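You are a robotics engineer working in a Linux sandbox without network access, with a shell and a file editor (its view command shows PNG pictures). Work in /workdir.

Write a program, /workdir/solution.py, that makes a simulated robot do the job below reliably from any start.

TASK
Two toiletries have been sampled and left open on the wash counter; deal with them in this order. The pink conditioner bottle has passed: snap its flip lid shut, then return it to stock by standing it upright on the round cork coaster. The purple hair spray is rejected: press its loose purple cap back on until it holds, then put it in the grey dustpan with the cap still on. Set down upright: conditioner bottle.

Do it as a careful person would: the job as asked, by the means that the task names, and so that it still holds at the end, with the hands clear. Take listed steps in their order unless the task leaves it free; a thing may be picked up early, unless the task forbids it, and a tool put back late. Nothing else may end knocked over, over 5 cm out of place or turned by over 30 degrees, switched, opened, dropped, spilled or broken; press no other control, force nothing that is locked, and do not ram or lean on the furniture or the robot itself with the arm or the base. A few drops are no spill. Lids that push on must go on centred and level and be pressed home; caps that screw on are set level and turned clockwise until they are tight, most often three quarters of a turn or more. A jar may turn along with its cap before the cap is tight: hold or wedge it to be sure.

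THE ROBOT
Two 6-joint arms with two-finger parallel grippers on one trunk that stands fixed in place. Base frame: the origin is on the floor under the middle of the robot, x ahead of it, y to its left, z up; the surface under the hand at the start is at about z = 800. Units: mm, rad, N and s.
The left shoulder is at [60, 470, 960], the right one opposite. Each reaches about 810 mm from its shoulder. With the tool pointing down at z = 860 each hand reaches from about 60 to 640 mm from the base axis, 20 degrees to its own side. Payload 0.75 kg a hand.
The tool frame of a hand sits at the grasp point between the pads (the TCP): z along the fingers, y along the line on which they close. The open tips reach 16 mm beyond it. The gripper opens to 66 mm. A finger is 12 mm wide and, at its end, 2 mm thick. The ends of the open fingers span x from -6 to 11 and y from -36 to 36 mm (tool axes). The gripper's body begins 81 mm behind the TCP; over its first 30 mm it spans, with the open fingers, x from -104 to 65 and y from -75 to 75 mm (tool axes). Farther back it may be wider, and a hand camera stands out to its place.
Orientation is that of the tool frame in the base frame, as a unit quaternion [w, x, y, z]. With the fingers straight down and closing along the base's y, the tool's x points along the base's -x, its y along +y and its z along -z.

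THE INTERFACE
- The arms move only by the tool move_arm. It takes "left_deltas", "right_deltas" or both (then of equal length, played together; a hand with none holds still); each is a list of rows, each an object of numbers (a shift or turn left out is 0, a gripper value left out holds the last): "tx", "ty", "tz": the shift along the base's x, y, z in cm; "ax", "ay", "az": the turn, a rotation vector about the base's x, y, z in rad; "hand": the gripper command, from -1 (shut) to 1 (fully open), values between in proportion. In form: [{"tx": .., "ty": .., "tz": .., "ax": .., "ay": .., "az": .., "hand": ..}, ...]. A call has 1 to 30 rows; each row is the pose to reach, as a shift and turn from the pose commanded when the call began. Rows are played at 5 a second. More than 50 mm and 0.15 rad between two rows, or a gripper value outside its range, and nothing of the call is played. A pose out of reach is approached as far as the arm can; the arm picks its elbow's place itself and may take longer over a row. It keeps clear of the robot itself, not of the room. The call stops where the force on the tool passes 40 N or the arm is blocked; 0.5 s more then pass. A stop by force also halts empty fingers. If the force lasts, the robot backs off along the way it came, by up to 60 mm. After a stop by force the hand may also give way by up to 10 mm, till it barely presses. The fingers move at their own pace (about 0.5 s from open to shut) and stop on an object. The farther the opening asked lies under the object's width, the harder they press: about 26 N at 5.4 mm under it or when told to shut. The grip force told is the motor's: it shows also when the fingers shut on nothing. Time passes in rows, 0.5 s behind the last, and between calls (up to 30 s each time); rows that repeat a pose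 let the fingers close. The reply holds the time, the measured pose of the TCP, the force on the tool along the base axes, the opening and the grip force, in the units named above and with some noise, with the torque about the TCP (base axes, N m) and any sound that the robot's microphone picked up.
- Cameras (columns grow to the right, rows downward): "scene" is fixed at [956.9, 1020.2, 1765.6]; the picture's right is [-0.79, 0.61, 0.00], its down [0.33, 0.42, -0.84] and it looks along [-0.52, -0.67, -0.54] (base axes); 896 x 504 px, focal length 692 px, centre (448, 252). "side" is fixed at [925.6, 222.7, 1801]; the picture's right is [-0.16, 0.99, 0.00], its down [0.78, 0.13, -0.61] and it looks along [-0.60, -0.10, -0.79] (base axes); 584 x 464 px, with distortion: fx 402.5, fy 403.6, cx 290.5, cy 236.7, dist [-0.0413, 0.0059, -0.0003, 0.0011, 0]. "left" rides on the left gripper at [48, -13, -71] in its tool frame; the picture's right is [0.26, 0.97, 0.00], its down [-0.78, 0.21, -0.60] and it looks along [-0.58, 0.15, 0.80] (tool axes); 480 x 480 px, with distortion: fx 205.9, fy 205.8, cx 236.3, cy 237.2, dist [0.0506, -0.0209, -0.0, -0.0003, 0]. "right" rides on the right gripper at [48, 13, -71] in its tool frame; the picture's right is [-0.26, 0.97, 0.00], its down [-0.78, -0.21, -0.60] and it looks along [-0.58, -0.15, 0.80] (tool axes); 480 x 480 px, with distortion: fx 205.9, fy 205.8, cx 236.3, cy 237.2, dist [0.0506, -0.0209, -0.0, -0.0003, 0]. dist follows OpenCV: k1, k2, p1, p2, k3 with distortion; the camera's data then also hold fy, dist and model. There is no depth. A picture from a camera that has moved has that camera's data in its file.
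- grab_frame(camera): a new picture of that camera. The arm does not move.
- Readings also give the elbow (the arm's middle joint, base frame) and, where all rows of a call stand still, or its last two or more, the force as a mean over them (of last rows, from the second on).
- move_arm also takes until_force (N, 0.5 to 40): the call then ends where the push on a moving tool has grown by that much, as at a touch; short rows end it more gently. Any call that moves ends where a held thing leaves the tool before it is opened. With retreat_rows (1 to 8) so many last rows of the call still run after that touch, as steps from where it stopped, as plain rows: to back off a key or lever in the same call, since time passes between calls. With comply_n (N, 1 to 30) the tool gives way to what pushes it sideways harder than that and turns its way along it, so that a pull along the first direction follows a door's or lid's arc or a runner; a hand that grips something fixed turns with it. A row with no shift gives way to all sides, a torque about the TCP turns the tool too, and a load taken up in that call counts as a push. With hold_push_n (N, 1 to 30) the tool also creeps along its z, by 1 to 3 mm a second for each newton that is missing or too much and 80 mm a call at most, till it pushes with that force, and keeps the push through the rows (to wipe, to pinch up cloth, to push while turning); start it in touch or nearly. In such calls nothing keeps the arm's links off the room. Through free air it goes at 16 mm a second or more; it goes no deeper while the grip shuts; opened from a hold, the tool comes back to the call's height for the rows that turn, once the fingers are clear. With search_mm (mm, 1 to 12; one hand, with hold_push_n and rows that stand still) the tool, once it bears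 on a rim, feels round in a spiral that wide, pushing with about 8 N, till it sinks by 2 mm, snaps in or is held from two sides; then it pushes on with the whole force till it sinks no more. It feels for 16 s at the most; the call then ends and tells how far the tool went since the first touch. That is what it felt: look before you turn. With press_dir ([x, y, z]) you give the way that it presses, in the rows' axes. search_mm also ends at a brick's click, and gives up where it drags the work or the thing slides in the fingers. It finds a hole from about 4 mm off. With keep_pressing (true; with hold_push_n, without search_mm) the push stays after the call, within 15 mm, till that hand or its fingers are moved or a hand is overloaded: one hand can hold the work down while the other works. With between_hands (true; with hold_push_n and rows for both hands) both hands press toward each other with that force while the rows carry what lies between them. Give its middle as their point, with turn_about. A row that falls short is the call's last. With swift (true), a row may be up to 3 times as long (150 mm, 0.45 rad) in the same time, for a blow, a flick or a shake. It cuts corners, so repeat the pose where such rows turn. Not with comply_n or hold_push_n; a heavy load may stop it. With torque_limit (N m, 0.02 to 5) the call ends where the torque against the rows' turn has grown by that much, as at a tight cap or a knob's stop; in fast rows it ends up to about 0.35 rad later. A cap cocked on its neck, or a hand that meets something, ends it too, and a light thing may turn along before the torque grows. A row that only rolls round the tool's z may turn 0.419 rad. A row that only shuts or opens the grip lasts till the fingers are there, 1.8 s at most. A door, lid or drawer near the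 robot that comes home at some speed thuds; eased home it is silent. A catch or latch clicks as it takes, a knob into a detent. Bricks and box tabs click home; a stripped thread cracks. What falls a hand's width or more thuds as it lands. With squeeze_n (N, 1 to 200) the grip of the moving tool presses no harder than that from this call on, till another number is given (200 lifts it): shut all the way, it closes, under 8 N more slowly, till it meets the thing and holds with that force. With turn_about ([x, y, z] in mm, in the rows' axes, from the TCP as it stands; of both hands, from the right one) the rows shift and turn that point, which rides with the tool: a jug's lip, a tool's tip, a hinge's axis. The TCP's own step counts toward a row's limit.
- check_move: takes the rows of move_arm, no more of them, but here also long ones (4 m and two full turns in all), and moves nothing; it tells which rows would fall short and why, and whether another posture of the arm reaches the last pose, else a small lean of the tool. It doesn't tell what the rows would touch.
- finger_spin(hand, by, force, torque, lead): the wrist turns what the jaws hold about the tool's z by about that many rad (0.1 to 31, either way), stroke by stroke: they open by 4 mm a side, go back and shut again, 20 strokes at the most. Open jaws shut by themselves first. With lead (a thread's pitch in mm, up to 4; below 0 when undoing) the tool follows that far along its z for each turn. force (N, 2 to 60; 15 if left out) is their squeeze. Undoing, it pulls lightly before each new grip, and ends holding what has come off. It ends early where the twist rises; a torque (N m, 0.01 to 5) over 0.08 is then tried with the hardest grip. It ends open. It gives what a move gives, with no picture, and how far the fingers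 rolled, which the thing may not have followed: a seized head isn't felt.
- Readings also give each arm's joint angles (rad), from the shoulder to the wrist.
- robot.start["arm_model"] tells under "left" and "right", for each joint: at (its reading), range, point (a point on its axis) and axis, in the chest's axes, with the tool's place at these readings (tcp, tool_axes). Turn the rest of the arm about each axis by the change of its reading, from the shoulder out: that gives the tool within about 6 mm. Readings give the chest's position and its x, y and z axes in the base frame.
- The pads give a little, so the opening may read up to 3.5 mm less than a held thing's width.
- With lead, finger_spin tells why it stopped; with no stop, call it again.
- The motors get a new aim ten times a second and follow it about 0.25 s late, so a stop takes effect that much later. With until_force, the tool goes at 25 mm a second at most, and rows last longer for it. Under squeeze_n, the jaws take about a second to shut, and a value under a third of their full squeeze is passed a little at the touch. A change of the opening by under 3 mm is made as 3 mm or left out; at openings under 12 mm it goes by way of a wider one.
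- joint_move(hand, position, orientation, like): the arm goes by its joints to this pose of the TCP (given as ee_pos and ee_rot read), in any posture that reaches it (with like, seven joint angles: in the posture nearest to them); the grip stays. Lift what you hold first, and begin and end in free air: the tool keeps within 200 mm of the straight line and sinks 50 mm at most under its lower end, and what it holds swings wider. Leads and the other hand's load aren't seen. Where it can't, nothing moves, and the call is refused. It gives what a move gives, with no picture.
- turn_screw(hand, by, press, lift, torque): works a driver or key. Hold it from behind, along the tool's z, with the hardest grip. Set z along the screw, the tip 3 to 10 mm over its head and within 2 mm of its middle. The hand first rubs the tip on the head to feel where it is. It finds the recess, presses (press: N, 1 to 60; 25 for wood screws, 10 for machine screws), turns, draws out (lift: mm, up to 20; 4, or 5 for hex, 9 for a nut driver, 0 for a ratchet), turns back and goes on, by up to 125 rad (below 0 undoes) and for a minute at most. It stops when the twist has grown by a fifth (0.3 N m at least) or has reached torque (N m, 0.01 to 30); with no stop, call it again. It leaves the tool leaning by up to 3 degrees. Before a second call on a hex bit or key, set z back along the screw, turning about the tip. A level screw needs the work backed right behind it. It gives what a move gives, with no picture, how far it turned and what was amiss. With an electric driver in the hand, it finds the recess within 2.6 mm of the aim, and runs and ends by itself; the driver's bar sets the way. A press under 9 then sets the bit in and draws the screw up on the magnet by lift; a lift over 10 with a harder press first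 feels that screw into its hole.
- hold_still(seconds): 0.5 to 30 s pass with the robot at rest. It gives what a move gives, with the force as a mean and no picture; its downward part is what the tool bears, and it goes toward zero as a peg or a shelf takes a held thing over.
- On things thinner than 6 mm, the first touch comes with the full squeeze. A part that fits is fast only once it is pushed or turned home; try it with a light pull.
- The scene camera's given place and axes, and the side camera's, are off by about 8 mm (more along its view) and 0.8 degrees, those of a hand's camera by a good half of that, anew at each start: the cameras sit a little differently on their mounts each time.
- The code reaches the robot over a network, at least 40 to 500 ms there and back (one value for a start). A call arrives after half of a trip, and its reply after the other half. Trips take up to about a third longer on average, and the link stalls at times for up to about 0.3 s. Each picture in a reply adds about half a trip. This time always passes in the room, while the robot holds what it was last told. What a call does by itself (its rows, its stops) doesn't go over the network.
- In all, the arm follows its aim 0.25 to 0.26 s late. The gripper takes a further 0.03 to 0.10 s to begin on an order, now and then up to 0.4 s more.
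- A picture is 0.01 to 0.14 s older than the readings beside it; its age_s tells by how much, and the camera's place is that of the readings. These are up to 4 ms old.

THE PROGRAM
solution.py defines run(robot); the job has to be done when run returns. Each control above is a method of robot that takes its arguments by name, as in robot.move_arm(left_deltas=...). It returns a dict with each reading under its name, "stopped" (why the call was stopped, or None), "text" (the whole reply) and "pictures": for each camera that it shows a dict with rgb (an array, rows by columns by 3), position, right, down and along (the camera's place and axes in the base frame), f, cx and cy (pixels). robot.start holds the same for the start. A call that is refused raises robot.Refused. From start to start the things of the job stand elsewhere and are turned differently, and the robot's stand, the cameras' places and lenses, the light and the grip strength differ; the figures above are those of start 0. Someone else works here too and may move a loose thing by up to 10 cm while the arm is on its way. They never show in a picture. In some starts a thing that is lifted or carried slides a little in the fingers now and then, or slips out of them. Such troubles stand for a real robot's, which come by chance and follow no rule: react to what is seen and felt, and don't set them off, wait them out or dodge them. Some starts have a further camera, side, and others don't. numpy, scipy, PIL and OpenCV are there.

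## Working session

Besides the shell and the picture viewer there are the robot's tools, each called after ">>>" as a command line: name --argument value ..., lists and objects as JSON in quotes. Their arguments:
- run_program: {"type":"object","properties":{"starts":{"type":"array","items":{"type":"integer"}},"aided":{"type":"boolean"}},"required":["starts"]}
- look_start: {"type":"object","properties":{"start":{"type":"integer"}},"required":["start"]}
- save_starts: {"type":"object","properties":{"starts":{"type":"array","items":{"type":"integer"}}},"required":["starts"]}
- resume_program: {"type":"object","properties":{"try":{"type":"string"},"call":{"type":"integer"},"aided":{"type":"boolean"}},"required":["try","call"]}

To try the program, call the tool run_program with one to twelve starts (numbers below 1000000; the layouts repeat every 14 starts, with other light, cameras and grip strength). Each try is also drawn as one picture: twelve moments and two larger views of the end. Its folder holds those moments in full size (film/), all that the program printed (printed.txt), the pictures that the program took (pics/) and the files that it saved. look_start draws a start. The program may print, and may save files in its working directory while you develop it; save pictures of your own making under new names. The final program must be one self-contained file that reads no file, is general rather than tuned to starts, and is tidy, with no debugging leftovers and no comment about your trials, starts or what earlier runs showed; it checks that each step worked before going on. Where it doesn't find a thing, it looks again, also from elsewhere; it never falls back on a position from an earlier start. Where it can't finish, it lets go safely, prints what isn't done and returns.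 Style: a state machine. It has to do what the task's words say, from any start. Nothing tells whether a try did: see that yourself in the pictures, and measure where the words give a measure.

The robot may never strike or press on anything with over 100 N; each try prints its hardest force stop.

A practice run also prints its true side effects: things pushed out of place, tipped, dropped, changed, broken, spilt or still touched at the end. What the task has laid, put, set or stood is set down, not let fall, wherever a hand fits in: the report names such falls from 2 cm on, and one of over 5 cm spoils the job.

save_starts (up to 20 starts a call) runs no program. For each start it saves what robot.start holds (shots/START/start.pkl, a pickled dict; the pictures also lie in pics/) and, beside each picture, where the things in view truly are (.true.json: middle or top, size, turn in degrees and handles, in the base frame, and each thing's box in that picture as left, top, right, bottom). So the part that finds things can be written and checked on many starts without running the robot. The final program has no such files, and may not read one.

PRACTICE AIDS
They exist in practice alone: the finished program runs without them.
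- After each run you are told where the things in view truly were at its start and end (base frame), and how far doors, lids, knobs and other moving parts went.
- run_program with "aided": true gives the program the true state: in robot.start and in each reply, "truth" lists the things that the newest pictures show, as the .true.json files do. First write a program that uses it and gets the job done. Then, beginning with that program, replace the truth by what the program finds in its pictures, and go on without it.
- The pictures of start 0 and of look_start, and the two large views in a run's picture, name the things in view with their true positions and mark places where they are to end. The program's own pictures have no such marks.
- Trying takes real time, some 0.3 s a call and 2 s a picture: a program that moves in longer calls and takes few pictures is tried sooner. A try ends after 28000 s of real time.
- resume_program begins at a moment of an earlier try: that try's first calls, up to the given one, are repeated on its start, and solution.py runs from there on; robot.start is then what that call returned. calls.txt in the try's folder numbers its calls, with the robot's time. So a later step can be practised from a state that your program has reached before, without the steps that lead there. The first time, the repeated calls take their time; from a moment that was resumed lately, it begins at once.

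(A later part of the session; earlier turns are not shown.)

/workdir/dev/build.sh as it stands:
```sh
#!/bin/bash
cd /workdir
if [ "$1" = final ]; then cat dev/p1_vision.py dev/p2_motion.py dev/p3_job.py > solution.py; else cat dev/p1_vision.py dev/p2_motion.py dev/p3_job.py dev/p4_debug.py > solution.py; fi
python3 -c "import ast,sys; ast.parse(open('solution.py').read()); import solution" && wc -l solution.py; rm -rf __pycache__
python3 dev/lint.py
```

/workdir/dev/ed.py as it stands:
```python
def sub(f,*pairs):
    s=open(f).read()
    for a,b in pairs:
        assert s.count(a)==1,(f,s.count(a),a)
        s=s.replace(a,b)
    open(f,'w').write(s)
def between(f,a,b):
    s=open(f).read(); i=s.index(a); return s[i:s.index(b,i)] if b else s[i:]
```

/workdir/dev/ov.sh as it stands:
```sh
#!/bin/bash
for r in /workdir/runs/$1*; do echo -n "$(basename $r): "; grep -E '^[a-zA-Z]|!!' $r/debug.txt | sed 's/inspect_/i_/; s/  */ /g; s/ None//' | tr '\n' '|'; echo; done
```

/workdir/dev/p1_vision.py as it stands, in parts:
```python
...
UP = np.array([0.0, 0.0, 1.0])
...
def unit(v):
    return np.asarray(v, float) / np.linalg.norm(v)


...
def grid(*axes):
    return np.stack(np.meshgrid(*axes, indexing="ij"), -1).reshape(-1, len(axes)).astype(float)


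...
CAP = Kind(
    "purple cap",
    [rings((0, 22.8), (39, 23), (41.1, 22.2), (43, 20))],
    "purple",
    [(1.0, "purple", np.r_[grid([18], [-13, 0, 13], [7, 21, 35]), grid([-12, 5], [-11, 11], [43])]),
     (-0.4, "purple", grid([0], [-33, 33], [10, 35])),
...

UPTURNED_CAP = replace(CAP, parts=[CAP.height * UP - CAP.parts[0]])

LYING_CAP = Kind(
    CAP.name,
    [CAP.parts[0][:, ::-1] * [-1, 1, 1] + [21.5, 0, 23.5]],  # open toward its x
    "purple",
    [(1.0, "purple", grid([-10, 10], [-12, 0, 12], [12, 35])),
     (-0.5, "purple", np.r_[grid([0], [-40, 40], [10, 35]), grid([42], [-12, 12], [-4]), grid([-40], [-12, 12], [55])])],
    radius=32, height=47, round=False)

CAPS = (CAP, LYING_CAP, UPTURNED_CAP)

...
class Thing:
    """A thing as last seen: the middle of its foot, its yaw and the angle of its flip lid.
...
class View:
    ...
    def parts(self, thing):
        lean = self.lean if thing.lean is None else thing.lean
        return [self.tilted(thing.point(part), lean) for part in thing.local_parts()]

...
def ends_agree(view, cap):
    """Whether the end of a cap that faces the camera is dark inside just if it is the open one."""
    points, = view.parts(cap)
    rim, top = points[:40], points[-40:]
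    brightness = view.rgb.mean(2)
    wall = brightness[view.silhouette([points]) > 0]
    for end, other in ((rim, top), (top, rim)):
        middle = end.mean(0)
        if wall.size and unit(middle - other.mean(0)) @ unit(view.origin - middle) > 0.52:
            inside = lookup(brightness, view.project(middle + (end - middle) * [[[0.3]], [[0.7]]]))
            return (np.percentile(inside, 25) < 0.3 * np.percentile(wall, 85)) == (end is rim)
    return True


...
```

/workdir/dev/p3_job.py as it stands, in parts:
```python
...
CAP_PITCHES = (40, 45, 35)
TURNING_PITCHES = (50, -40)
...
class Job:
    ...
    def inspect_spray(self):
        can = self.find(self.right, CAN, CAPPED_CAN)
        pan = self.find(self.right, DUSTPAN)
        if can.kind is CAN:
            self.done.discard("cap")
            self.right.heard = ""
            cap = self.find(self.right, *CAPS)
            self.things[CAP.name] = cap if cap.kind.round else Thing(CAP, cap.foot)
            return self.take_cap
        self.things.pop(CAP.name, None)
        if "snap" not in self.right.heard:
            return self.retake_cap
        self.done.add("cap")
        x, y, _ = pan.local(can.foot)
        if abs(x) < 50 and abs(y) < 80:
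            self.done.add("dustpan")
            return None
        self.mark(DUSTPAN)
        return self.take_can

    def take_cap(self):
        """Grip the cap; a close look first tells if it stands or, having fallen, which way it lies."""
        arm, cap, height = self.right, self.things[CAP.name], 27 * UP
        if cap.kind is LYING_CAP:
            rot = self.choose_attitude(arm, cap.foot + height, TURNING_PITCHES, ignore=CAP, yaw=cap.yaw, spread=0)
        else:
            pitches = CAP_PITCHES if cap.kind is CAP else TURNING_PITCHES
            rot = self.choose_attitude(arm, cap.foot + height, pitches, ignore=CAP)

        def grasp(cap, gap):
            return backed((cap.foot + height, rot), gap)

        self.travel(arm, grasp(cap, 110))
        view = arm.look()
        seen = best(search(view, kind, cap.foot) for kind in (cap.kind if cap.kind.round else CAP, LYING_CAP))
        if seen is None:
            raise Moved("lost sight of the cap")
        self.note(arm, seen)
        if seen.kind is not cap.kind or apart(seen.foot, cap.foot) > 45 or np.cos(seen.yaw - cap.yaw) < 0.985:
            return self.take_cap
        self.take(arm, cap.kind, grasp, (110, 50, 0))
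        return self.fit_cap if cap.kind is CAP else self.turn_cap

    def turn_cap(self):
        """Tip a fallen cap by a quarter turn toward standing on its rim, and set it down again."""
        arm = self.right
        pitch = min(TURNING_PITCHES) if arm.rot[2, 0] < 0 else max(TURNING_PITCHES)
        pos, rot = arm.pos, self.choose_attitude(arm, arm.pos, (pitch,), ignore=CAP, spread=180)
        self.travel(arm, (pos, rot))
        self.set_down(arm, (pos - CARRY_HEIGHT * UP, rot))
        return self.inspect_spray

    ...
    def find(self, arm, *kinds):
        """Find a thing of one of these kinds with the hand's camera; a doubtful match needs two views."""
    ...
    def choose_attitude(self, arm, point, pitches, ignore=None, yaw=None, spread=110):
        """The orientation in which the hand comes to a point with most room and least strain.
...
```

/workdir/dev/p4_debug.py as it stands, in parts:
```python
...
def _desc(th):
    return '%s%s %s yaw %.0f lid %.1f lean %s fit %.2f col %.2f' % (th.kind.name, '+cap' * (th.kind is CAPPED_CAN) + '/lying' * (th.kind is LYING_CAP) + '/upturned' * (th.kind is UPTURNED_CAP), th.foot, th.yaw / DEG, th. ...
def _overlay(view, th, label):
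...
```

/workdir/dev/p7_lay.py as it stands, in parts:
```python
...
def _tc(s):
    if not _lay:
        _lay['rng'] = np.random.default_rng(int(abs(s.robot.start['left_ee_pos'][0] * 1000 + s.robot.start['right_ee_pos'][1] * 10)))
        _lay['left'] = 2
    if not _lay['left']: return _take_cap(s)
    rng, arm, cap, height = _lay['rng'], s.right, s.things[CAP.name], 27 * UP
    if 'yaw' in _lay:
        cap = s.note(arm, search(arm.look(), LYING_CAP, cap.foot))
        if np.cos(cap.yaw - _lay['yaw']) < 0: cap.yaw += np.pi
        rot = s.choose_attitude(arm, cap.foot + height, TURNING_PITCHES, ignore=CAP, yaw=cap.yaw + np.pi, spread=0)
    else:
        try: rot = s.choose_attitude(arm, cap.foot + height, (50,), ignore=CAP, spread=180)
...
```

>>> run_program --starts '[4315,4312,4314,4317]' --aided true

```text
start 4315: the program ran to its end; ended at 258 s after 239 calls; force stops 0; side effects: none; picture: runs/027_start4315/film.png
truly, at the start (base frame, mm): conditioner bottle flip lid middle [515.0, 70.0, 1012.0], turned to 120.0 degrees (shut 0.0, open 150.0); conditioner bottle middle [480.0, 70.0, 897.0], turned -90.0 degrees; coaster middle [300.0, 120.0, 803.0], turned -90.0 degrees; hair spray can middle [417.0, -340.0, 877.0], turned 152.0 degrees; dustpan top [370.0, -70.0, 805.0], turned -90.0 degrees; lid middle [290.0, -280.0, 821.0], turned -90.0 degrees; dustpan middle [370.0, -32.0, 832.0], turned -90.0 degrees
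truly, at the end (base frame, mm): conditioner bottle flip lid middle [515.0, 70.0, 1012.0], turned to 120.0 degrees (shut 0.0, open 150.0); conditioner bottle middle [480.0, 70.0, 897.0], turned -90.0 degrees; coaster middle [300.0, 120.0, 803.0], turned -90.0 degrees; hair spray can middle [417.0, -340.0, 877.0], turned 153.0 degrees; dustpan top [370.0, -70.0, 805.0], turned -90.0 degrees; lid middle [355.0, -300.0, 824.0], turned -99.0 degrees; dustpan middle [370.0, -32.0, 832.0], turned -90.0 degrees
truly, parts that move: conditioner bottle flip lid turns from 0 (shut) to 150 (open) degrees: 120 at the start, 120 to 120 on the way, 120 at the end; top left vanity drawer slides from 0 (shut) to 465 (open) mm: 0 at the start, 0 to 0 on the way, 0 at the end; pop-up plug slides from 0 (shut) to 11 (open) mm: -0 at the start, -0 to -0 on the way, -0 at the end
setback-test laid, open toward -109 pitch -40 left 1
setback-test laid, open toward -78 pitch -40 left 0
setback: the hand does not settle at the hair spray
setback: the right hand cannot get there
setback: the right hand cannot get there
setback: the right hand cannot get there
setback: the right hand cannot get there
setback: the right hand cannot get there
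Not done: cap the hair spray; put the hair spray in the dustpan
calls 239 clock 257.8 real 479

start 4312: the program ran to its end; ended at 144 s after 182 calls; force stops 0; side effects: none; picture: runs/027_start4312/film.png
truly, at the start (base frame, mm): conditioner bottle flip lid middle [565.0, 70.0, 1012.0], turned to 120.0 degrees (shut 0.0, open 150.0); conditioner bottle middle [530.0, 70.0, 897.0], turned -90.0 degrees; coaster middle [350.0, 120.0, 803.0], turned -90.0 degrees; hair spray can middle [437.0, -367.0, 877.0], turned -88.0 degrees; dustpan top [420.0, -70.0, 805.0], turned -90.0 degrees; lid middle [340.0, -280.0, 821.0], turned -90.0 degrees; dustpan middle [420.0, -32.0, 832.0], turned -90.0 degrees
truly, at the end (base frame, mm): conditioner bottle flip lid middle [565.0, 70.0, 1012.0], turned to 120.0 degrees (shut 0.0, open 150.0); conditioner bottle middle [530.0, 70.0, 897.0], turned -90.0 degrees; coaster middle [350.0, 120.0, 803.0], turned -90.0 degrees; hair spray can middle [437.0, -367.0, 877.0], turned -88.0 degrees; dustpan top [420.0, -70.0, 805.0], turned -90.0 degrees; lid middle [359.0, -276.0, 824.0], turned 83.0 degrees; dustpan middle [420.0, -32.0, 832.0], turned -90.0 degrees
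truly, parts that move: conditioner bottle flip lid turns from 0 (shut) to 150 (open) degrees: 120 at the start, 120 to 120 on the way, 120 at the end; top left vanity drawer slides from 0 (shut) to 465 (open) mm: 0 at the start, 0 to 0 on the way, 0 at the end
setback-test laid, open toward -4 pitch -40 left 1
setback: the right hand cannot get there
setback: the right hand cannot get there
setback: the right hand cannot get there
setback: the right hand cannot get there
setback: the right hand cannot get there
setback: the right hand cannot get there
Not done: cap the hair spray; put the hair spray in the dustpan
calls 182 clock 143.8 real 270

start 4314: the program ran to its end; ended at 149 s after 183 calls; force stops 0; side effects: none; picture: runs/027_start4314/film.png
truly, at the start (base frame, mm): conditioner bottle flip lid middle [565.0, 270.0, 1012.0], turned to 120.0 degrees (shut 0.0, open 150.0); conditioner bottle middle [530.0, 270.0, 897.0], turned -90.0 degrees; coaster middle [350.0, 320.0, 803.0], turned -90.0 degrees; hair spray can middle [442.0, -159.0, 877.0], turned 61.0 degrees; dustpan top [420.0, 130.0, 805.0], turned -90.0 degrees; lid middle [340.0, -80.0, 821.0], turned -90.0 degrees; dustpan middle [420.0, 168.0, 832.0], turned -90.0 degrees
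truly, at the end (base frame, mm): conditioner bottle flip lid middle [565.0, 270.0, 1012.0], turned to 120.0 degrees (shut 0.0, open 150.0); conditioner bottle middle [530.0, 270.0, 897.0], turned -90.0 degrees; coaster middle [350.0, 320.0, 803.0], turned -90.0 degrees; hair spray can middle [442.0, -159.0, 877.0], turned 61.0 degrees; dustpan top [420.0, 130.0, 805.0], turned -90.0 degrees; lid middle [352.0, -84.0, 824.0], turned 98.0 degrees; dustpan middle [420.0, 168.0, 832.0], turned -90.0 degrees
truly, parts that move: conditioner bottle flip lid turns from 0 (shut) to 150 (open) degrees: 120 at the start, 120 to 120 on the way, 120 at the end; top left vanity drawer slides from 0 (shut) to 465 (open) mm: 0 at the start, 0 to 0 on the way, 0 at the end
setback-test laid, open toward 2 pitch -40 left 1
setback: the right hand cannot get there
setback: the right hand cannot get there
setback: the right hand cannot get there
setback: the right hand cannot get there
setback: the right hand cannot get there
setback: the right hand cannot get there
Not done: cap the hair spray; put the hair spray in the dustpan
calls 183 clock 149.3 real 279

start 4317: the program ran to its end; ended at 103 s after 154 calls; force stops 0; side effects: none; picture: runs/027_start4317/film.png
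truly, at the start (base frame, mm): conditioner bottle flip lid middle [565.0, 70.0, 1012.0], turned to 120.0 degrees (shut 0.0, open 150.0); conditioner bottle middle [530.0, 70.0, 897.0], turned -90.0 degrees; coaster middle [350.0, 120.0, 803.0], turned -90.0 degrees; hair spray can middle [422.0, -358.0, 877.0], turned -20.0 degrees; dustpan top [420.0, -70.0, 805.0], turned -90.0 degrees; lid middle [340.0, -280.0, 821.0], turned -90.0 degrees; dustpan middle [420.0, -32.0, 832.0], turned -90.0 degrees
truly, at the end (base frame, mm): conditioner bottle flip lid middle [565.0, 70.0, 1012.0], turned to 120.0 degrees (shut 0.0, open 150.0); conditioner bottle middle [530.0, 70.0, 897.0], turned -90.0 degrees; coaster middle [350.0, 120.0, 803.0], turned -90.0 degrees; hair spray can middle [422.0, -358.0, 877.0], turned -20.0 degrees; dustpan top [420.0, -70.0, 805.0], turned -90.0 degrees; lid middle [367.0, -294.0, 824.0], turned 83.0 degrees; dustpan middle [420.0, -32.0, 832.0], turned -90.0 degrees
truly, parts that move: conditioner bottle flip lid turns from 0 (shut) to 150 (open) degrees: 120 at the start, 120 to 120 on the way, 120 at the end; top left vanity drawer slides from 0 (shut) to 465 (open) mm: 0 at the start, 0 to 0 on the way, 0 at the end
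setback-test laid, open toward -9 pitch -40 left 1
setback: the right hand cannot get there
setback: the right hand cannot get there
setback: the right hand cannot get there
setback: the right hand cannot get there
setback: the right hand cannot get there
setback: the right hand cannot get there
Not done: cap the hair spray; put the hair spray in the dustpan
calls 154 clock 103.3 real 205
```

```bash
cd /workdir; dev/ov.sh 027; cat dev/pr.sh; grep -nE 'see |^[a-z]' runs/027_start4315/debug.txt | cut -c1-200 | head -80
```

```text
027_start4312: i_bottle|i_spray|take_cap|setback-test laid, open toward -4 pitch -40 left 1|i_spray|take_cap|setback: the right hand cannot get there|i_spray|take_cap|setback: the right hand cannot get there|i_spray|take_cap|setback: the right hand cannot get there|i_spray|take_cap|setback: the right hand cannot get there|i_spray|take_cap|setback: the right hand cannot get there|i_spray|take_cap|setback: the right hand cannot get there|Not done: cap the hair spray; put the hair spray in the dustpan|calls 182 clock 143.8 real 270|
027_start4314: i_bottle|i_spray|take_cap|setback-test laid, open toward 2 pitch -40 left 1|i_spray|take_cap|setback: the right hand cannot get there|i_spray|take_cap|setback: the right hand cannot get there|i_spray|take_cap|setback: the right hand cannot get there|i_spray|take_cap|setback: the right hand cannot get there|i_spray|take_cap|setback: the right hand cannot get there|i_spray|take_cap|setback: the right hand cannot get there|Not done: cap the hair spray; put the hair spray in the dustpan|calls 183 clock 149.3 real 279|
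027_start4315: i_bottle|i_spray|take_cap|setback-test laid, open toward -109 pitch -40 left 1|i_spray|take_cap|setback-test laid, open toward -78 pitch -40 left 0|i_spray|take_cap|fit_cap|setback: the hand does not settle at the hair spray|i_spray|take_cap|turn_cap|i_spray|take_cap|take_cap|setback: the right hand cannot get there|i_spray|take_cap|take_cap|setback: the right hand cannot get there|i_spray|take_cap|take_cap|setback: the right hand cannot get there|i_spray|take_cap|take_cap|setback: the right hand cannot get there|i_spray|take_cap|take_cap|setback: the right hand cannot get there|Not done: cap the hair spray; put the hair spray in the dustpan|calls 239 clock 257.8 real 479|
027_start4317: i_bottle|i_spray|take_cap|setback-test laid, open toward -9 pitch -40 left 1|i_spray|take_cap|setback: the right hand cannot get there|i_spray|take_cap|setback: the right hand cannot get there|i_spray|take_cap|setback: the right hand cannot get there|i_spray|take_cap|setback: the right hand cannot get there|i_spray|take_cap|setback: the right hand cannot get there|i_spray|take_cap|setback: the right hand cannot get there|Not done: cap the hair spray; put the hair spray in the dustpan|calls 154 clock 103.3 real 205|
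#!/bin/bash
# compact printout: pr.sh run [grep-v pattern]
f=/workdir/runs/$1/debug.txt; [ -f $f ] || f=/workdir/runs/$1/printed.txt
cat $f | cut -c1-235 | sed 's/conditioner //; s/  */ /g; s/np.float64//g; s/array//g' | grep -v -E "${2:-^XXXX}"
1:inspect_bottle
4:     4 see conditioner bottle [483.1  69.5 800.9] yaw 1 lid 123.1 lean [ 2.9 -3.7] fit 0.78 col 0.87 true [480.  70. 897.] err [ 3.1 -0.5  1.4] tilt 0 yaw 0 lid 120.0
6:inspect_spray
9:     9 see hair spray [ 416.2 -333.5  800.7] yaw 0 lid 0.0 lean [-4.4 -2. ] fit 0.82 col 0.84 true [ 417. -340.  877.] err [-0.8  6.5  0.7] tilt 0
11:    13 see dustpan [367.5 -67.7 799.7] yaw 90 lid 0.0 lean [-3.5 -2.8] fit 0.79 col 0.95 true [370. -70. 805.] err [-2.5  2.3 -0.3] tilt None
13:    17 see purple cap [ 288.8 -271.1  801.1] yaw 0 lid 0.0 lean [-3.5 -2.8] fit 0.86 col 0.99 true [ 290. -280.  821.] err [-1.2  8.9  1.6] tilt 0
14:take_cap
16:    20 see purple cap [ 311.1 -283.3  809.3] yaw 0 lid 0.0 lean [-2.2  0.5] fit 0.86 col 0.70 true [ 290. -280.  821.] err [21.1 -3.3  9.8] tilt 0
18:    22 see purple cap [ 310.  -282.5  809.6] yaw 0 lid 0.0 lean [-2.2  1.4] fit 0.86 col 0.76 true [ 290. -280.  821.] err [20.  -2.5 10.1] tilt 0
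20:    24 see purple cap [ 308.1 -282.4  807. ] yaw 0 lid 0.0 lean [-1.9  1.2] fit 0.85 col 1.00 true [ 290. -280.  821.] err [18.1 -2.4  7.5] tilt 0
22:    26 see purple cap [ 306.8 -282.6  804.3] yaw 0 lid 0.0 lean [-1.4  1.1] fit 0.82 col 0.99 true [ 290. -280.  821.] err [16.8 -2.6  4.8] tilt 0
42:setback-test laid, open toward -109 pitch -40 left 1
43:inspect_spray
45:    76 see hair spray [ 413.1 -335.7  801.3] yaw 0 lid 0.0 lean [-4.8 -1.4] fit 0.82 col 0.84 true [ 417. -340.  877.] err [-3.9  4.3  1.3] tilt 0
47:    78 see dustpan [360.9 -68.3 801.6] yaw 90 lid 0.0 lean [-3.5 -2.3] fit 0.76 col 0.93 true [370. -70. 805.] err [-9.1  1.7  1.6] tilt None
49:    82 see purple cap/lying [ 310.8 -286.   800.1] yaw 251 lid 0.0 lean [-3.5 -2.3] fit 0.87 col 1.00 true [ 311. -297.  824.] err [-0.2 11.  -2.4] tilt 90
50:take_cap
51:    83 see purple cap/lying [ 310.9 -285.7  800.2] yaw 250 lid 0.0 lean [-3.5 -2.3] fit 0.87 col 1.00 true [ 311. -297.  824.] err [-0.1 11.3 -2.3] tilt 90
53:    86 see purple cap/lying [ 333.2 -305.4  810.8] yaw 248 lid 0.0 lean [-3.4 -1.7] fit 0.84 col 0.99 true [ 311. -297.  824.] err [22.2 -8.4  8.3] tilt 90
55:    88 see purple cap/lying [ 334.2 -305.3  810.3] yaw 248 lid 0.0 lean [-3.5 -1.6] fit 0.83 col 0.94 true [ 311. -297.  824.] err [23.2 -8.3  7.8] tilt 90
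57:    90 see purple cap/lying [ 331.2 -304.   807.9] yaw 247 lid 0.0 lean [-2.8 -2. ] fit 0.83 col 0.76 true [ 311. -297.  824.] err [20.2 -7.   5.4] tilt 90
59:    92 see purple cap/lying [ 327.6 -302.9  804.8] yaw 247 lid 0.0 lean [-3.2 -1.9] fit 0.83 col 0.59 true [ 311. -297.  824.] err [16.6 -5.9  2.3] tilt 90
61:    94 see purple cap/lying [ 327.3 -303.4  805. ] yaw 246 lid 0.0 lean [-3.4 -1.7] fit 0.82 col 0.69 true [ 311. -297.  824.] err [16.3 -6.4  2.5] tilt 90
74:setback-test laid, open toward -78 pitch -40 left 0
75:inspect_spray
77:   111 see hair spray [ 419.1 -333.5  801.5] yaw 0 lid 0.0 lean [-4.7 -1.8] fit 0.82 col 0.85 true [ 417. -340.  877.] err [2.1 6.5 1.5] tilt 0
79:   113 see dustpan [360.8 -67.7 801.9] yaw 90 lid 0.0 lean [-3.3 -2.4] fit 0.75 col 0.93 true [370. -70. 805.] err [-9.2  2.3  1.9] tilt None
81:   117 see purple cap/lying [ 353.2 -287.1  794.2] yaw 30 lid 0.0 lean [-3.3 -2.4] fit 0.83 col 1.00 true [ 349. -301.  821.] err [ 4.2 13.9 -5.3] tilt 180
82:take_cap
84:   120 see purple cap [ 346.1 -314.5  796.5] yaw 0 lid 0.0 lean [-0.8 -1.8] fit 0.82 col 0.67 true [ 349. -301.  821.] err [ -2.9 -13.5  -3. ] tilt 180
86:   122 see purple cap [ 347.7 -313.4  796.1] yaw 0 lid 0.0 lean [ 0.2 -2. ] fit 0.79 col 0.55 true [ 349. -301.  821.] err [ -1.3 -12.4  -3.4] tilt 180
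88:   124 see purple cap [ 351.  -312.6  798.9] yaw 0 lid 0.0 lean [-0.2 -2.7] fit 0.58 col 0.84 true [ 349. -301.  821.] err [  2.  -11.6  -0.6] tilt 180
90:   126 see purple cap [ 350.2 -311.5  798.9] yaw 0 lid 0.0 lean [-0.6 -0.3] fit 0.78 col 0.69 true [ 349. -301.  821.] err [  1.2 -10.5  -0.6] tilt 180
94:fit_cap
97:   132 see hair spray [ 407.9 -346.1  794.2] yaw 0 lid 0.0 lean [-1.4 -1.9] fit 0.79 col 0.87 true [ 417. -340.  877.] err [-9.1 -6.1 -5.8] tilt 0
100:   134 see hair spray [ 409.3 -347.   794. ] yaw 0 lid 0.0 lean [-1.6 -2.1] fit 0.79 col 0.87 true [ 417. -340.  877.] err [-7.7 -7.  -6. ] tilt 0
103:   136 see hair spray [ 416.3 -345.8  797. ] yaw 0 lid 0.0 lean [-2.8 -1.9] fit 0.79 col 0.96 true [ 417. -340.  877.] err [-0.7 -5.8 -3. ] tilt 0
106:   138 see hair spray [ 416.3 -345.2  798.4] yaw 0 lid 0.0 lean [-2.9 -1.8] fit 0.80 col 0.94 true [ 417. -340.  877.] err [-0.7 -5.2 -1.6] tilt 0
109:   140 see hair spray [ 421.3 -344.1  797.9] yaw 0 lid 0.0 lean [-2.2 -3.4] fit 0.79 col 0.99 true [ 418. -339.  878.] err [ 3.3 -5.1 -3.1] tilt 1
112:   142 see hair spray [ 425.6 -344.8  798.3] yaw 0 lid 0.0 lean [-2.7 -4.8] fit 0.79 col 0.97 true [ 420. -340.  878.] err [ 5.6 -4.8 -2.7] tilt 3
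115:   144 see hair spray [ 428.7 -345.7  798.7] yaw 0 lid 0.0 lean [-3.3 -5.8] fit 0.79 col 0.96 true [ 422. -340.  878.] err [ 6.7 -5.7 -2.3] tilt 3
118:   146 see hair spray [ 430.9 -346.7  798.7] yaw 0 lid 0.0 lean [-3.9 -6.4] fit 0.79 col 0.96 true [ 423. -341.  878.] err [ 7.9 -5.7 -2.3] tilt 4
120:setback: the hand does not settle at the hair spray
135:inspect_spray
137:   163 see hair spray [ 437.8 -328.7  804.9] yaw 0 lid 0.0 lean [-4.1 -4.9] fit 0.81 col 0.75 true [ 417. -340.  877.] err [20.8 11.3  4.9] tilt 0
139:   165 see dustpan [372.6 -64.3 805.4] yaw 91 lid 0.0 lean [-3.  -4.1] fit 0.76 col 0.93 true [370. -70. 805.] err [2.6 5.7 5.4] tilt None
141:   169 see purple cap/upturned [ 358.3 -283.6  801.1] yaw 0 lid 0.0 lean [-3.  -4.1] fit 0.86 col 0.98 true [ 345. -300.  821.] err [13.3 16.4  1.6] tilt 180
142:take_cap
144:   172 see purple cap/upturned [ 345.4 -312.6  796.7] yaw 0 lid 0.0 lean [-0.4 -2.3] fit 0.82 col 0.58 true [ 345. -300.  821.] err [  0.4 -12.6  -2.8] tilt 180
146:   174 see purple cap/upturned [ 344.5 -312.9  794.9] yaw 0 lid 0.0 lean [ 0.5 -0.4] fit 0.83 col 0.92 true [ 345. -300.  821.] err [ -0.5 -12.9  -4.6] tilt 180
148:   176 see purple cap/upturned [ 349.5 -313.5  798.1] yaw 0 lid 0.0 lean [ 0.3 -0.1] fit 0.82 col 1.00 true [ 345. -300.  821.] err [  4.5 -13.5  -1.4] tilt 180
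150:   178 see purple cap/upturned [ 348.7 -312.7  799.4] yaw 0 lid 0.0 lean [-0.4  0.1] fit 0.80 col 0.93 true [ 345. -300.  821.] err [  3.7 -12.7  -0.1] tilt 180
154:turn_cap
163:inspect_spray
166:   193 see hair spray [ 412.7 -335.7  801.9] yaw 0 lid 0.0 lean [-4.5 -1.3] fit 0.82 col 0.88 true [ 417. -340.  877.] err [-4.3  4.3  1.9] tilt 0
168:   195 see dustpan [369.4 -66.1 801.2] yaw 90 lid 0.0 lean [-3.  -3.2] fit 0.76 col 0.94 true [370. -70. 805.] err [-0.6  3.9  1.2] tilt None
170:   199 see purple cap/lying [ 361.6 -285.5  802.8] yaw 172 lid 0.0 lean [-3.  -3.2] fit 0.86 col 1.00 true [ 355. -300.  824.] err [ 6.6 14.5  0.3] tilt 90
171:take_cap
173:   202 see purple cap/lying [ 345.6 -312.3  799.1] yaw 164 lid 0.0 lean [-3.5 -3.9] fit 0.77 col 0.92 true [ 355. -300.  824.] err [ -9.4 -12.3  -3.4] tilt 90
174:take_cap
175:setback: the right hand cannot get there
176:inspect_spray
178:   204 see hair spray [ 435.4 -328.   804.4] yaw 0 lid 0.0 lean [-4.  -4.3] fit 0.83 col 0.79 true [ 417. -340.  877.] err [18.4 12.   4.4] tilt 0
180:   206 see dustpan [369.5 -64.7 802.3] yaw 90 lid 0.0 lean [-3.  -3.5] fit 0.77 col 0.94 true [370. -70. 805.] err [-0.5  5.3  2.3] tilt None
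182:   208 see purple cap/lying [ 364.3 -284.1  802. ] yaw 173 lid 0.0 lean [-3.  -3.5] fit 0.86 col 1.00 true [ 355. -300.  824.] err [ 9.3 15.9 -0.5] tilt 90
183:take_cap
185:   211 see purple cap/lying [ 348.4 -313.2  800.3] yaw 165 lid 0.0 lean [-3.1 -3.9] fit 0.82 col 0.94 true [ 355. -300.  824.] err [ -6.6 -13.2  -2.2] tilt 90
186:take_cap
187:setback: the right hand cannot get there
188:inspect_spray
190:   213 see hair spray [ 431.7 -329.8  803.7] yaw 0 lid 0.0 lean [-4. -4.] fit 0.81 col 0.77 true [ 417. -340.  877.] err [14.7 10.2  3.7] tilt 0
192:   215 see dustpan [366.8 -65.6 802.8] yaw 91 lid 0.0 lean [-3.3 -3.2] fit 0.78 col 0.93 true [370. -70. 805.] err [-3.2  4.4  2.8] tilt None
194:   217 see purple cap/lying [ 360.4 -285.3  801.4] yaw 351 lid 0.0 lean [-3.3 -3.2] fit 0.86 col 1.00 true [ 355. -300.  824.] err [ 5.4 14.7 -1.1] tilt 90
195:take_cap
197:   220 see purple cap/lying [ 346.9 -314.5  799.7] yaw 164 lid 0.0 lean [-3.4 -3. ] fit 0.82 col 0.95 true [ 355. -300.  824.] err [ -8.1 -14.5  -2.8] tilt 90
198:take_cap
199:setback: the right hand cannot get there
200:inspect_spray
202:   222 see hair spray [ 432.2 -329.6  804.6] yaw 0 lid 0.0 lean [-3.9 -4.1] fit 0.83 col 0.77 true [ 417. -340.  877.] err [15.2 10.4  4.6] tilt 0
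204:   224 see dustpan [373.2 -63.6 803.9] yaw 90 lid 0.0 lean [-2.8 -4. ] fit 0.76 col 0.94 true [370. -70. 805.] err [3.2 6.4 3.9] tilt None
```

```bash
cd /workdir/dev; python3 - <<'EOF'
from ed import sub, between
sub('p1_vision.py', ("@ unit(view.origin - middle) > 0.52:", "@ unit(view.origin - middle) > 0.3:"),
("""UPTURNED_CAP = replace(CAP, parts=[CAP.height * UP - CAP.parts[0]])

""", ""),
("CAPS = (CAP, LYING_CAP, UPTURNED_CAP)", "CAPS = (CAP, LYING_CAP)"),
("""     (-0.5, "purple", np.r_[grid([0], [-40, 40], [10, 35]), grid([42], [-12, 12], [-4]), grid([-40], [-12, 12], [55])])],
""", """     (-0.5, "purple", np.r_[grid([0], [-40, 40], [10, 35]), grid([42], [-12, 12], [-4]),
                            grid([-40], [-12, 12], [55])])],
"""))
sub('p3_job.py',
("""            cap = self.find(self.right, *CAPS)
            self.things[CAP.name] = cap if cap.kind.round else Thing(CAP, cap.foot)
""", """            self.things[CAP.name] = Thing(CAP, self.find(self.right, *CAPS).foot)
"""),
("""        if cap.kind is LYING_CAP:
            rot = self.choose_attitude(arm, cap.foot + height, TURNING_PITCHES, ignore=CAP, yaw=cap.yaw, spread=0)
        else:
            pitches = CAP_PITCHES if cap.kind is CAP else TURNING_PITCHES
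            rot = self.choose_attitude(arm, cap.foot + height, pitches, ignore=CAP)
""", """        if cap.kind is CAP:
            rot = self.choose_attitude(arm, cap.foot + height, CAP_PITCHES, ignore=CAP)
        else:
            rot = self.choose_attitude(arm, cap.foot + height, TURNING_PITCHES, ignore=CAP, yaw=cap.yaw, spread=0)
"""),
("for kind in (cap.kind if cap.kind.round else CAP, LYING_CAP))", "for kind in CAPS)"),
("else self.turn_cap", "else self.stand_cap"),
("""    def turn_cap(self):
        \"\"\"Tip a fallen cap by a quarter turn toward standing on its rim, and set it down again.\"\"\"
""", """    def stand_cap(self):
        \"\"\"Tip a cap that lay on its side by a quarter turn, and set it down on its rim.\"\"\"
"""))
sub('p4_debug.py', (" + '/upturned' * (th.kind is UPTURNED_CAP)", ""))
sub('p7_lay.py', ("_lay['left'] = 2", "_lay['left'] = 1"))
EOF
diff p1_v022.py p1_vision.py; diff p3_v022.py p3_job.py; ./build.sh
```

```text
136a137,147
> LYING_CAP = Kind(
>     CAP.name,
>     [CAP.parts[0][:, ::-1] * [-1, 1, 1] + [21.5, 0, 23.5]],  # open toward its x
>     "purple",
>     [(1.0, "purple", grid([-10, 10], [-12, 0, 12], [12, 35])),
>      (-0.5, "purple", np.r_[grid([0], [-40, 40], [10, 35]), grid([42], [-12, 12], [-4]),
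>                             grid([-40], [-12, 12], [55])])],
>     radius=32, height=47, round=False)
> 
> CAPS = (CAP, LYING_CAP)
> 
502a514,527
> def ends_agree(view, cap):
>     """Whether the end of a cap that faces the camera is dark inside just if it is the open one."""
>     points, = view.parts(cap)
>     rim, top = points[:40], points[-40:]
>     brightness = view.rgb.mean(2)
>     wall = brightness[view.silhouette([points]) > 0]
>     for end, other in ((rim, top), (top, rim)):
>         middle = end.mean(0)
>         if wall.size and unit(middle - other.mean(0)) @ unit(view.origin - middle) > 0.3:
>             inside = lookup(brightness, view.project(middle + (end - middle) * [[[0.3]], [[0.7]]]))
>             return (np.percentile(inside, 25) < 0.3 * np.percentile(wall, 85)) == (end is rim)
>     return True
> 
> 
523a549,552
>     if guess.kind in CAPS:
>         yaws = [0.0] if guess.kind.round else np.arange(0, 360, 30) * DEG
>         caps = [measure(view, replace(guess, yaw=yaw), yaw_slack=15 * DEG) for yaw in yaws]
>         return [cap for cap in caps if ends_agree(view, cap)]
7a8
> TURNING_PITCHES = (50, -40)
181c182
<             self.find(self.right, CAP)
---
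>             self.things[CAP.name] = Thing(CAP, self.find(self.right, *CAPS).foot)
195,198c196,224
<         arm, height = self.right, 27 * UP
<         rot = self.choose_attitude(arm, self.things[CAP.name].foot + height, CAP_PITCHES, ignore=CAP)
<         self.take(arm, CAP, lambda cap, gap: backed((cap.foot + height, rot), gap), (110, 50, 0))
<         return self.fit_cap
---
>         """Grip the cap; a close look first tells if it stands or, having fallen, which way it lies."""
>         arm, cap, height = self.right, self.things[CAP.name], 27 * UP
>         if cap.kind is CAP:
>             rot = self.choose_attitude(arm, cap.foot + height, CAP_PITCHES, ignore=CAP)
>         else:
>             rot = self.choose_attitude(arm, cap.foot + height, TURNING_PITCHES, ignore=CAP, yaw=cap.yaw, spread=0)
> 
>         def grasp(cap, gap):
>             return backed((cap.foot + height, rot), gap)
> 
>         self.travel(arm, grasp(cap, 110))
>         view = arm.look()
>         seen = best(search(view, kind, cap.foot) for kind in CAPS)
>         if seen is None:
>             raise Moved("lost sight of the cap")
>         self.note(arm, seen)
>         if seen.kind is not cap.kind or apart(seen.foot, cap.foot) > 45 or np.cos(seen.yaw - cap.yaw) < 0.985:
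>             return self.take_cap
>         self.take(arm, cap.kind, grasp, (110, 50, 0))
>         return self.fit_cap if cap.kind is CAP else self.stand_cap
> 
>     def stand_cap(self):
>         """Tip a cap that lay on its side by a quarter turn, and set it down on its rim."""
>         arm = self.right
>         pitch = min(TURNING_PITCHES) if arm.rot[2, 0] < 0 else max(TURNING_PITCHES)
>         pos, rot = arm.pos, self.choose_attitude(arm, arm.pos, (pitch,), ignore=CAP, spread=180)
>         self.travel(arm, (pos, rot))
>         self.set_down(arm, (pos - CARRY_HEIGHT * UP, rot))
>         return self.inspect_spray
213a240,242
>             arm.move(over(can, CAP_SEAT), step=4, pressing=True)
>             if arm.pos[2] > over(can, CAP_SEAT + 9)[0][2]:
>                 raise Moved("the cap does not go over the can")
214a244
>             arm.shift(max(over(self.things[CAN.name], 190)[0][2] - arm.pos[2], 0) * UP, step=10)
218d247
<             arm.shift(max(over(self.things[CAN.name], 190)[0][2] - arm.pos[2], 0) * UP, step=10)
221,224d249
<         arm.move(over(can, CAP_SEAT), step=4, pressing=True)
<         if arm.pos[2] > over(can, CAP_SEAT + 9)[0][2]:
<             arm.move(over(can, 175), step=8)
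<             return self.fit_cap
376c401,402
<         One in which a step has failed before is less welcome, so that the next try differs.
---
>         A pitch below zero stands for a hand rolled over, with its camera on top. An orientation in
>         which a step has failed before is less welcome, so that the next try differs.
381c407
<             rot = tool(yaw + swing * DEG, pitch * DEG)
---
>             rot = tool(yaw + swing * DEG + np.pi * (pitch < 0), pitch * DEG)
387,389c413,417
<             cost = (0.1 * abs(swing) + 0.3 * abs(pitch - pitches[0]) + strain + 3 * failures
<                     + 2 * angle_between(rot, arm.rot) - min(self.room(arm, poses, ignore), 35))
<             options.append((cost, poses))
---
>             room = self.room(arm, poses, ignore)
>             cost = (0.1 * abs(swing) + 0.3 * abs(abs(pitch) - abs(pitches[0])) + strain + 3 * failures
>                     + 2 * angle_between(rot, arm.rot) - min(room, 35))
>             if room > -10:
>                 options.append((cost, poses))
453,455c481,483
<             if self.follow_marks(kind) or not path and apart(arm.pos, above(0)[0]) > 15:
<                 path = self.route(arm, above(CARRY_HEIGHT), 14, self.detours(arm, above(CARRY_HEIGHT)))
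<             if not path:
---
>             if self.follow_marks(kind):
>                 path = []
>             if not path and apart(arm.pos, above(0)[0]) < 15:
458a487,491
>             sunk = level + CARRY_HEIGHT - arm.held().foot[2]
>             if sunk > 9:
>                 path = line(arm.pose, (arm.pos + sunk * UP, arm.rot), 7)
>             elif not path:
>                 path = self.route(arm, above(CARRY_HEIGHT), 14, self.detours(arm, above(CARRY_HEIGHT)))
492c525
<         if arm.load and arm.load[0].kind is not CAP:
---
>         if arm.load and arm.load[0].kind not in CAPS:
1495 solution.py
unused globals set()
```

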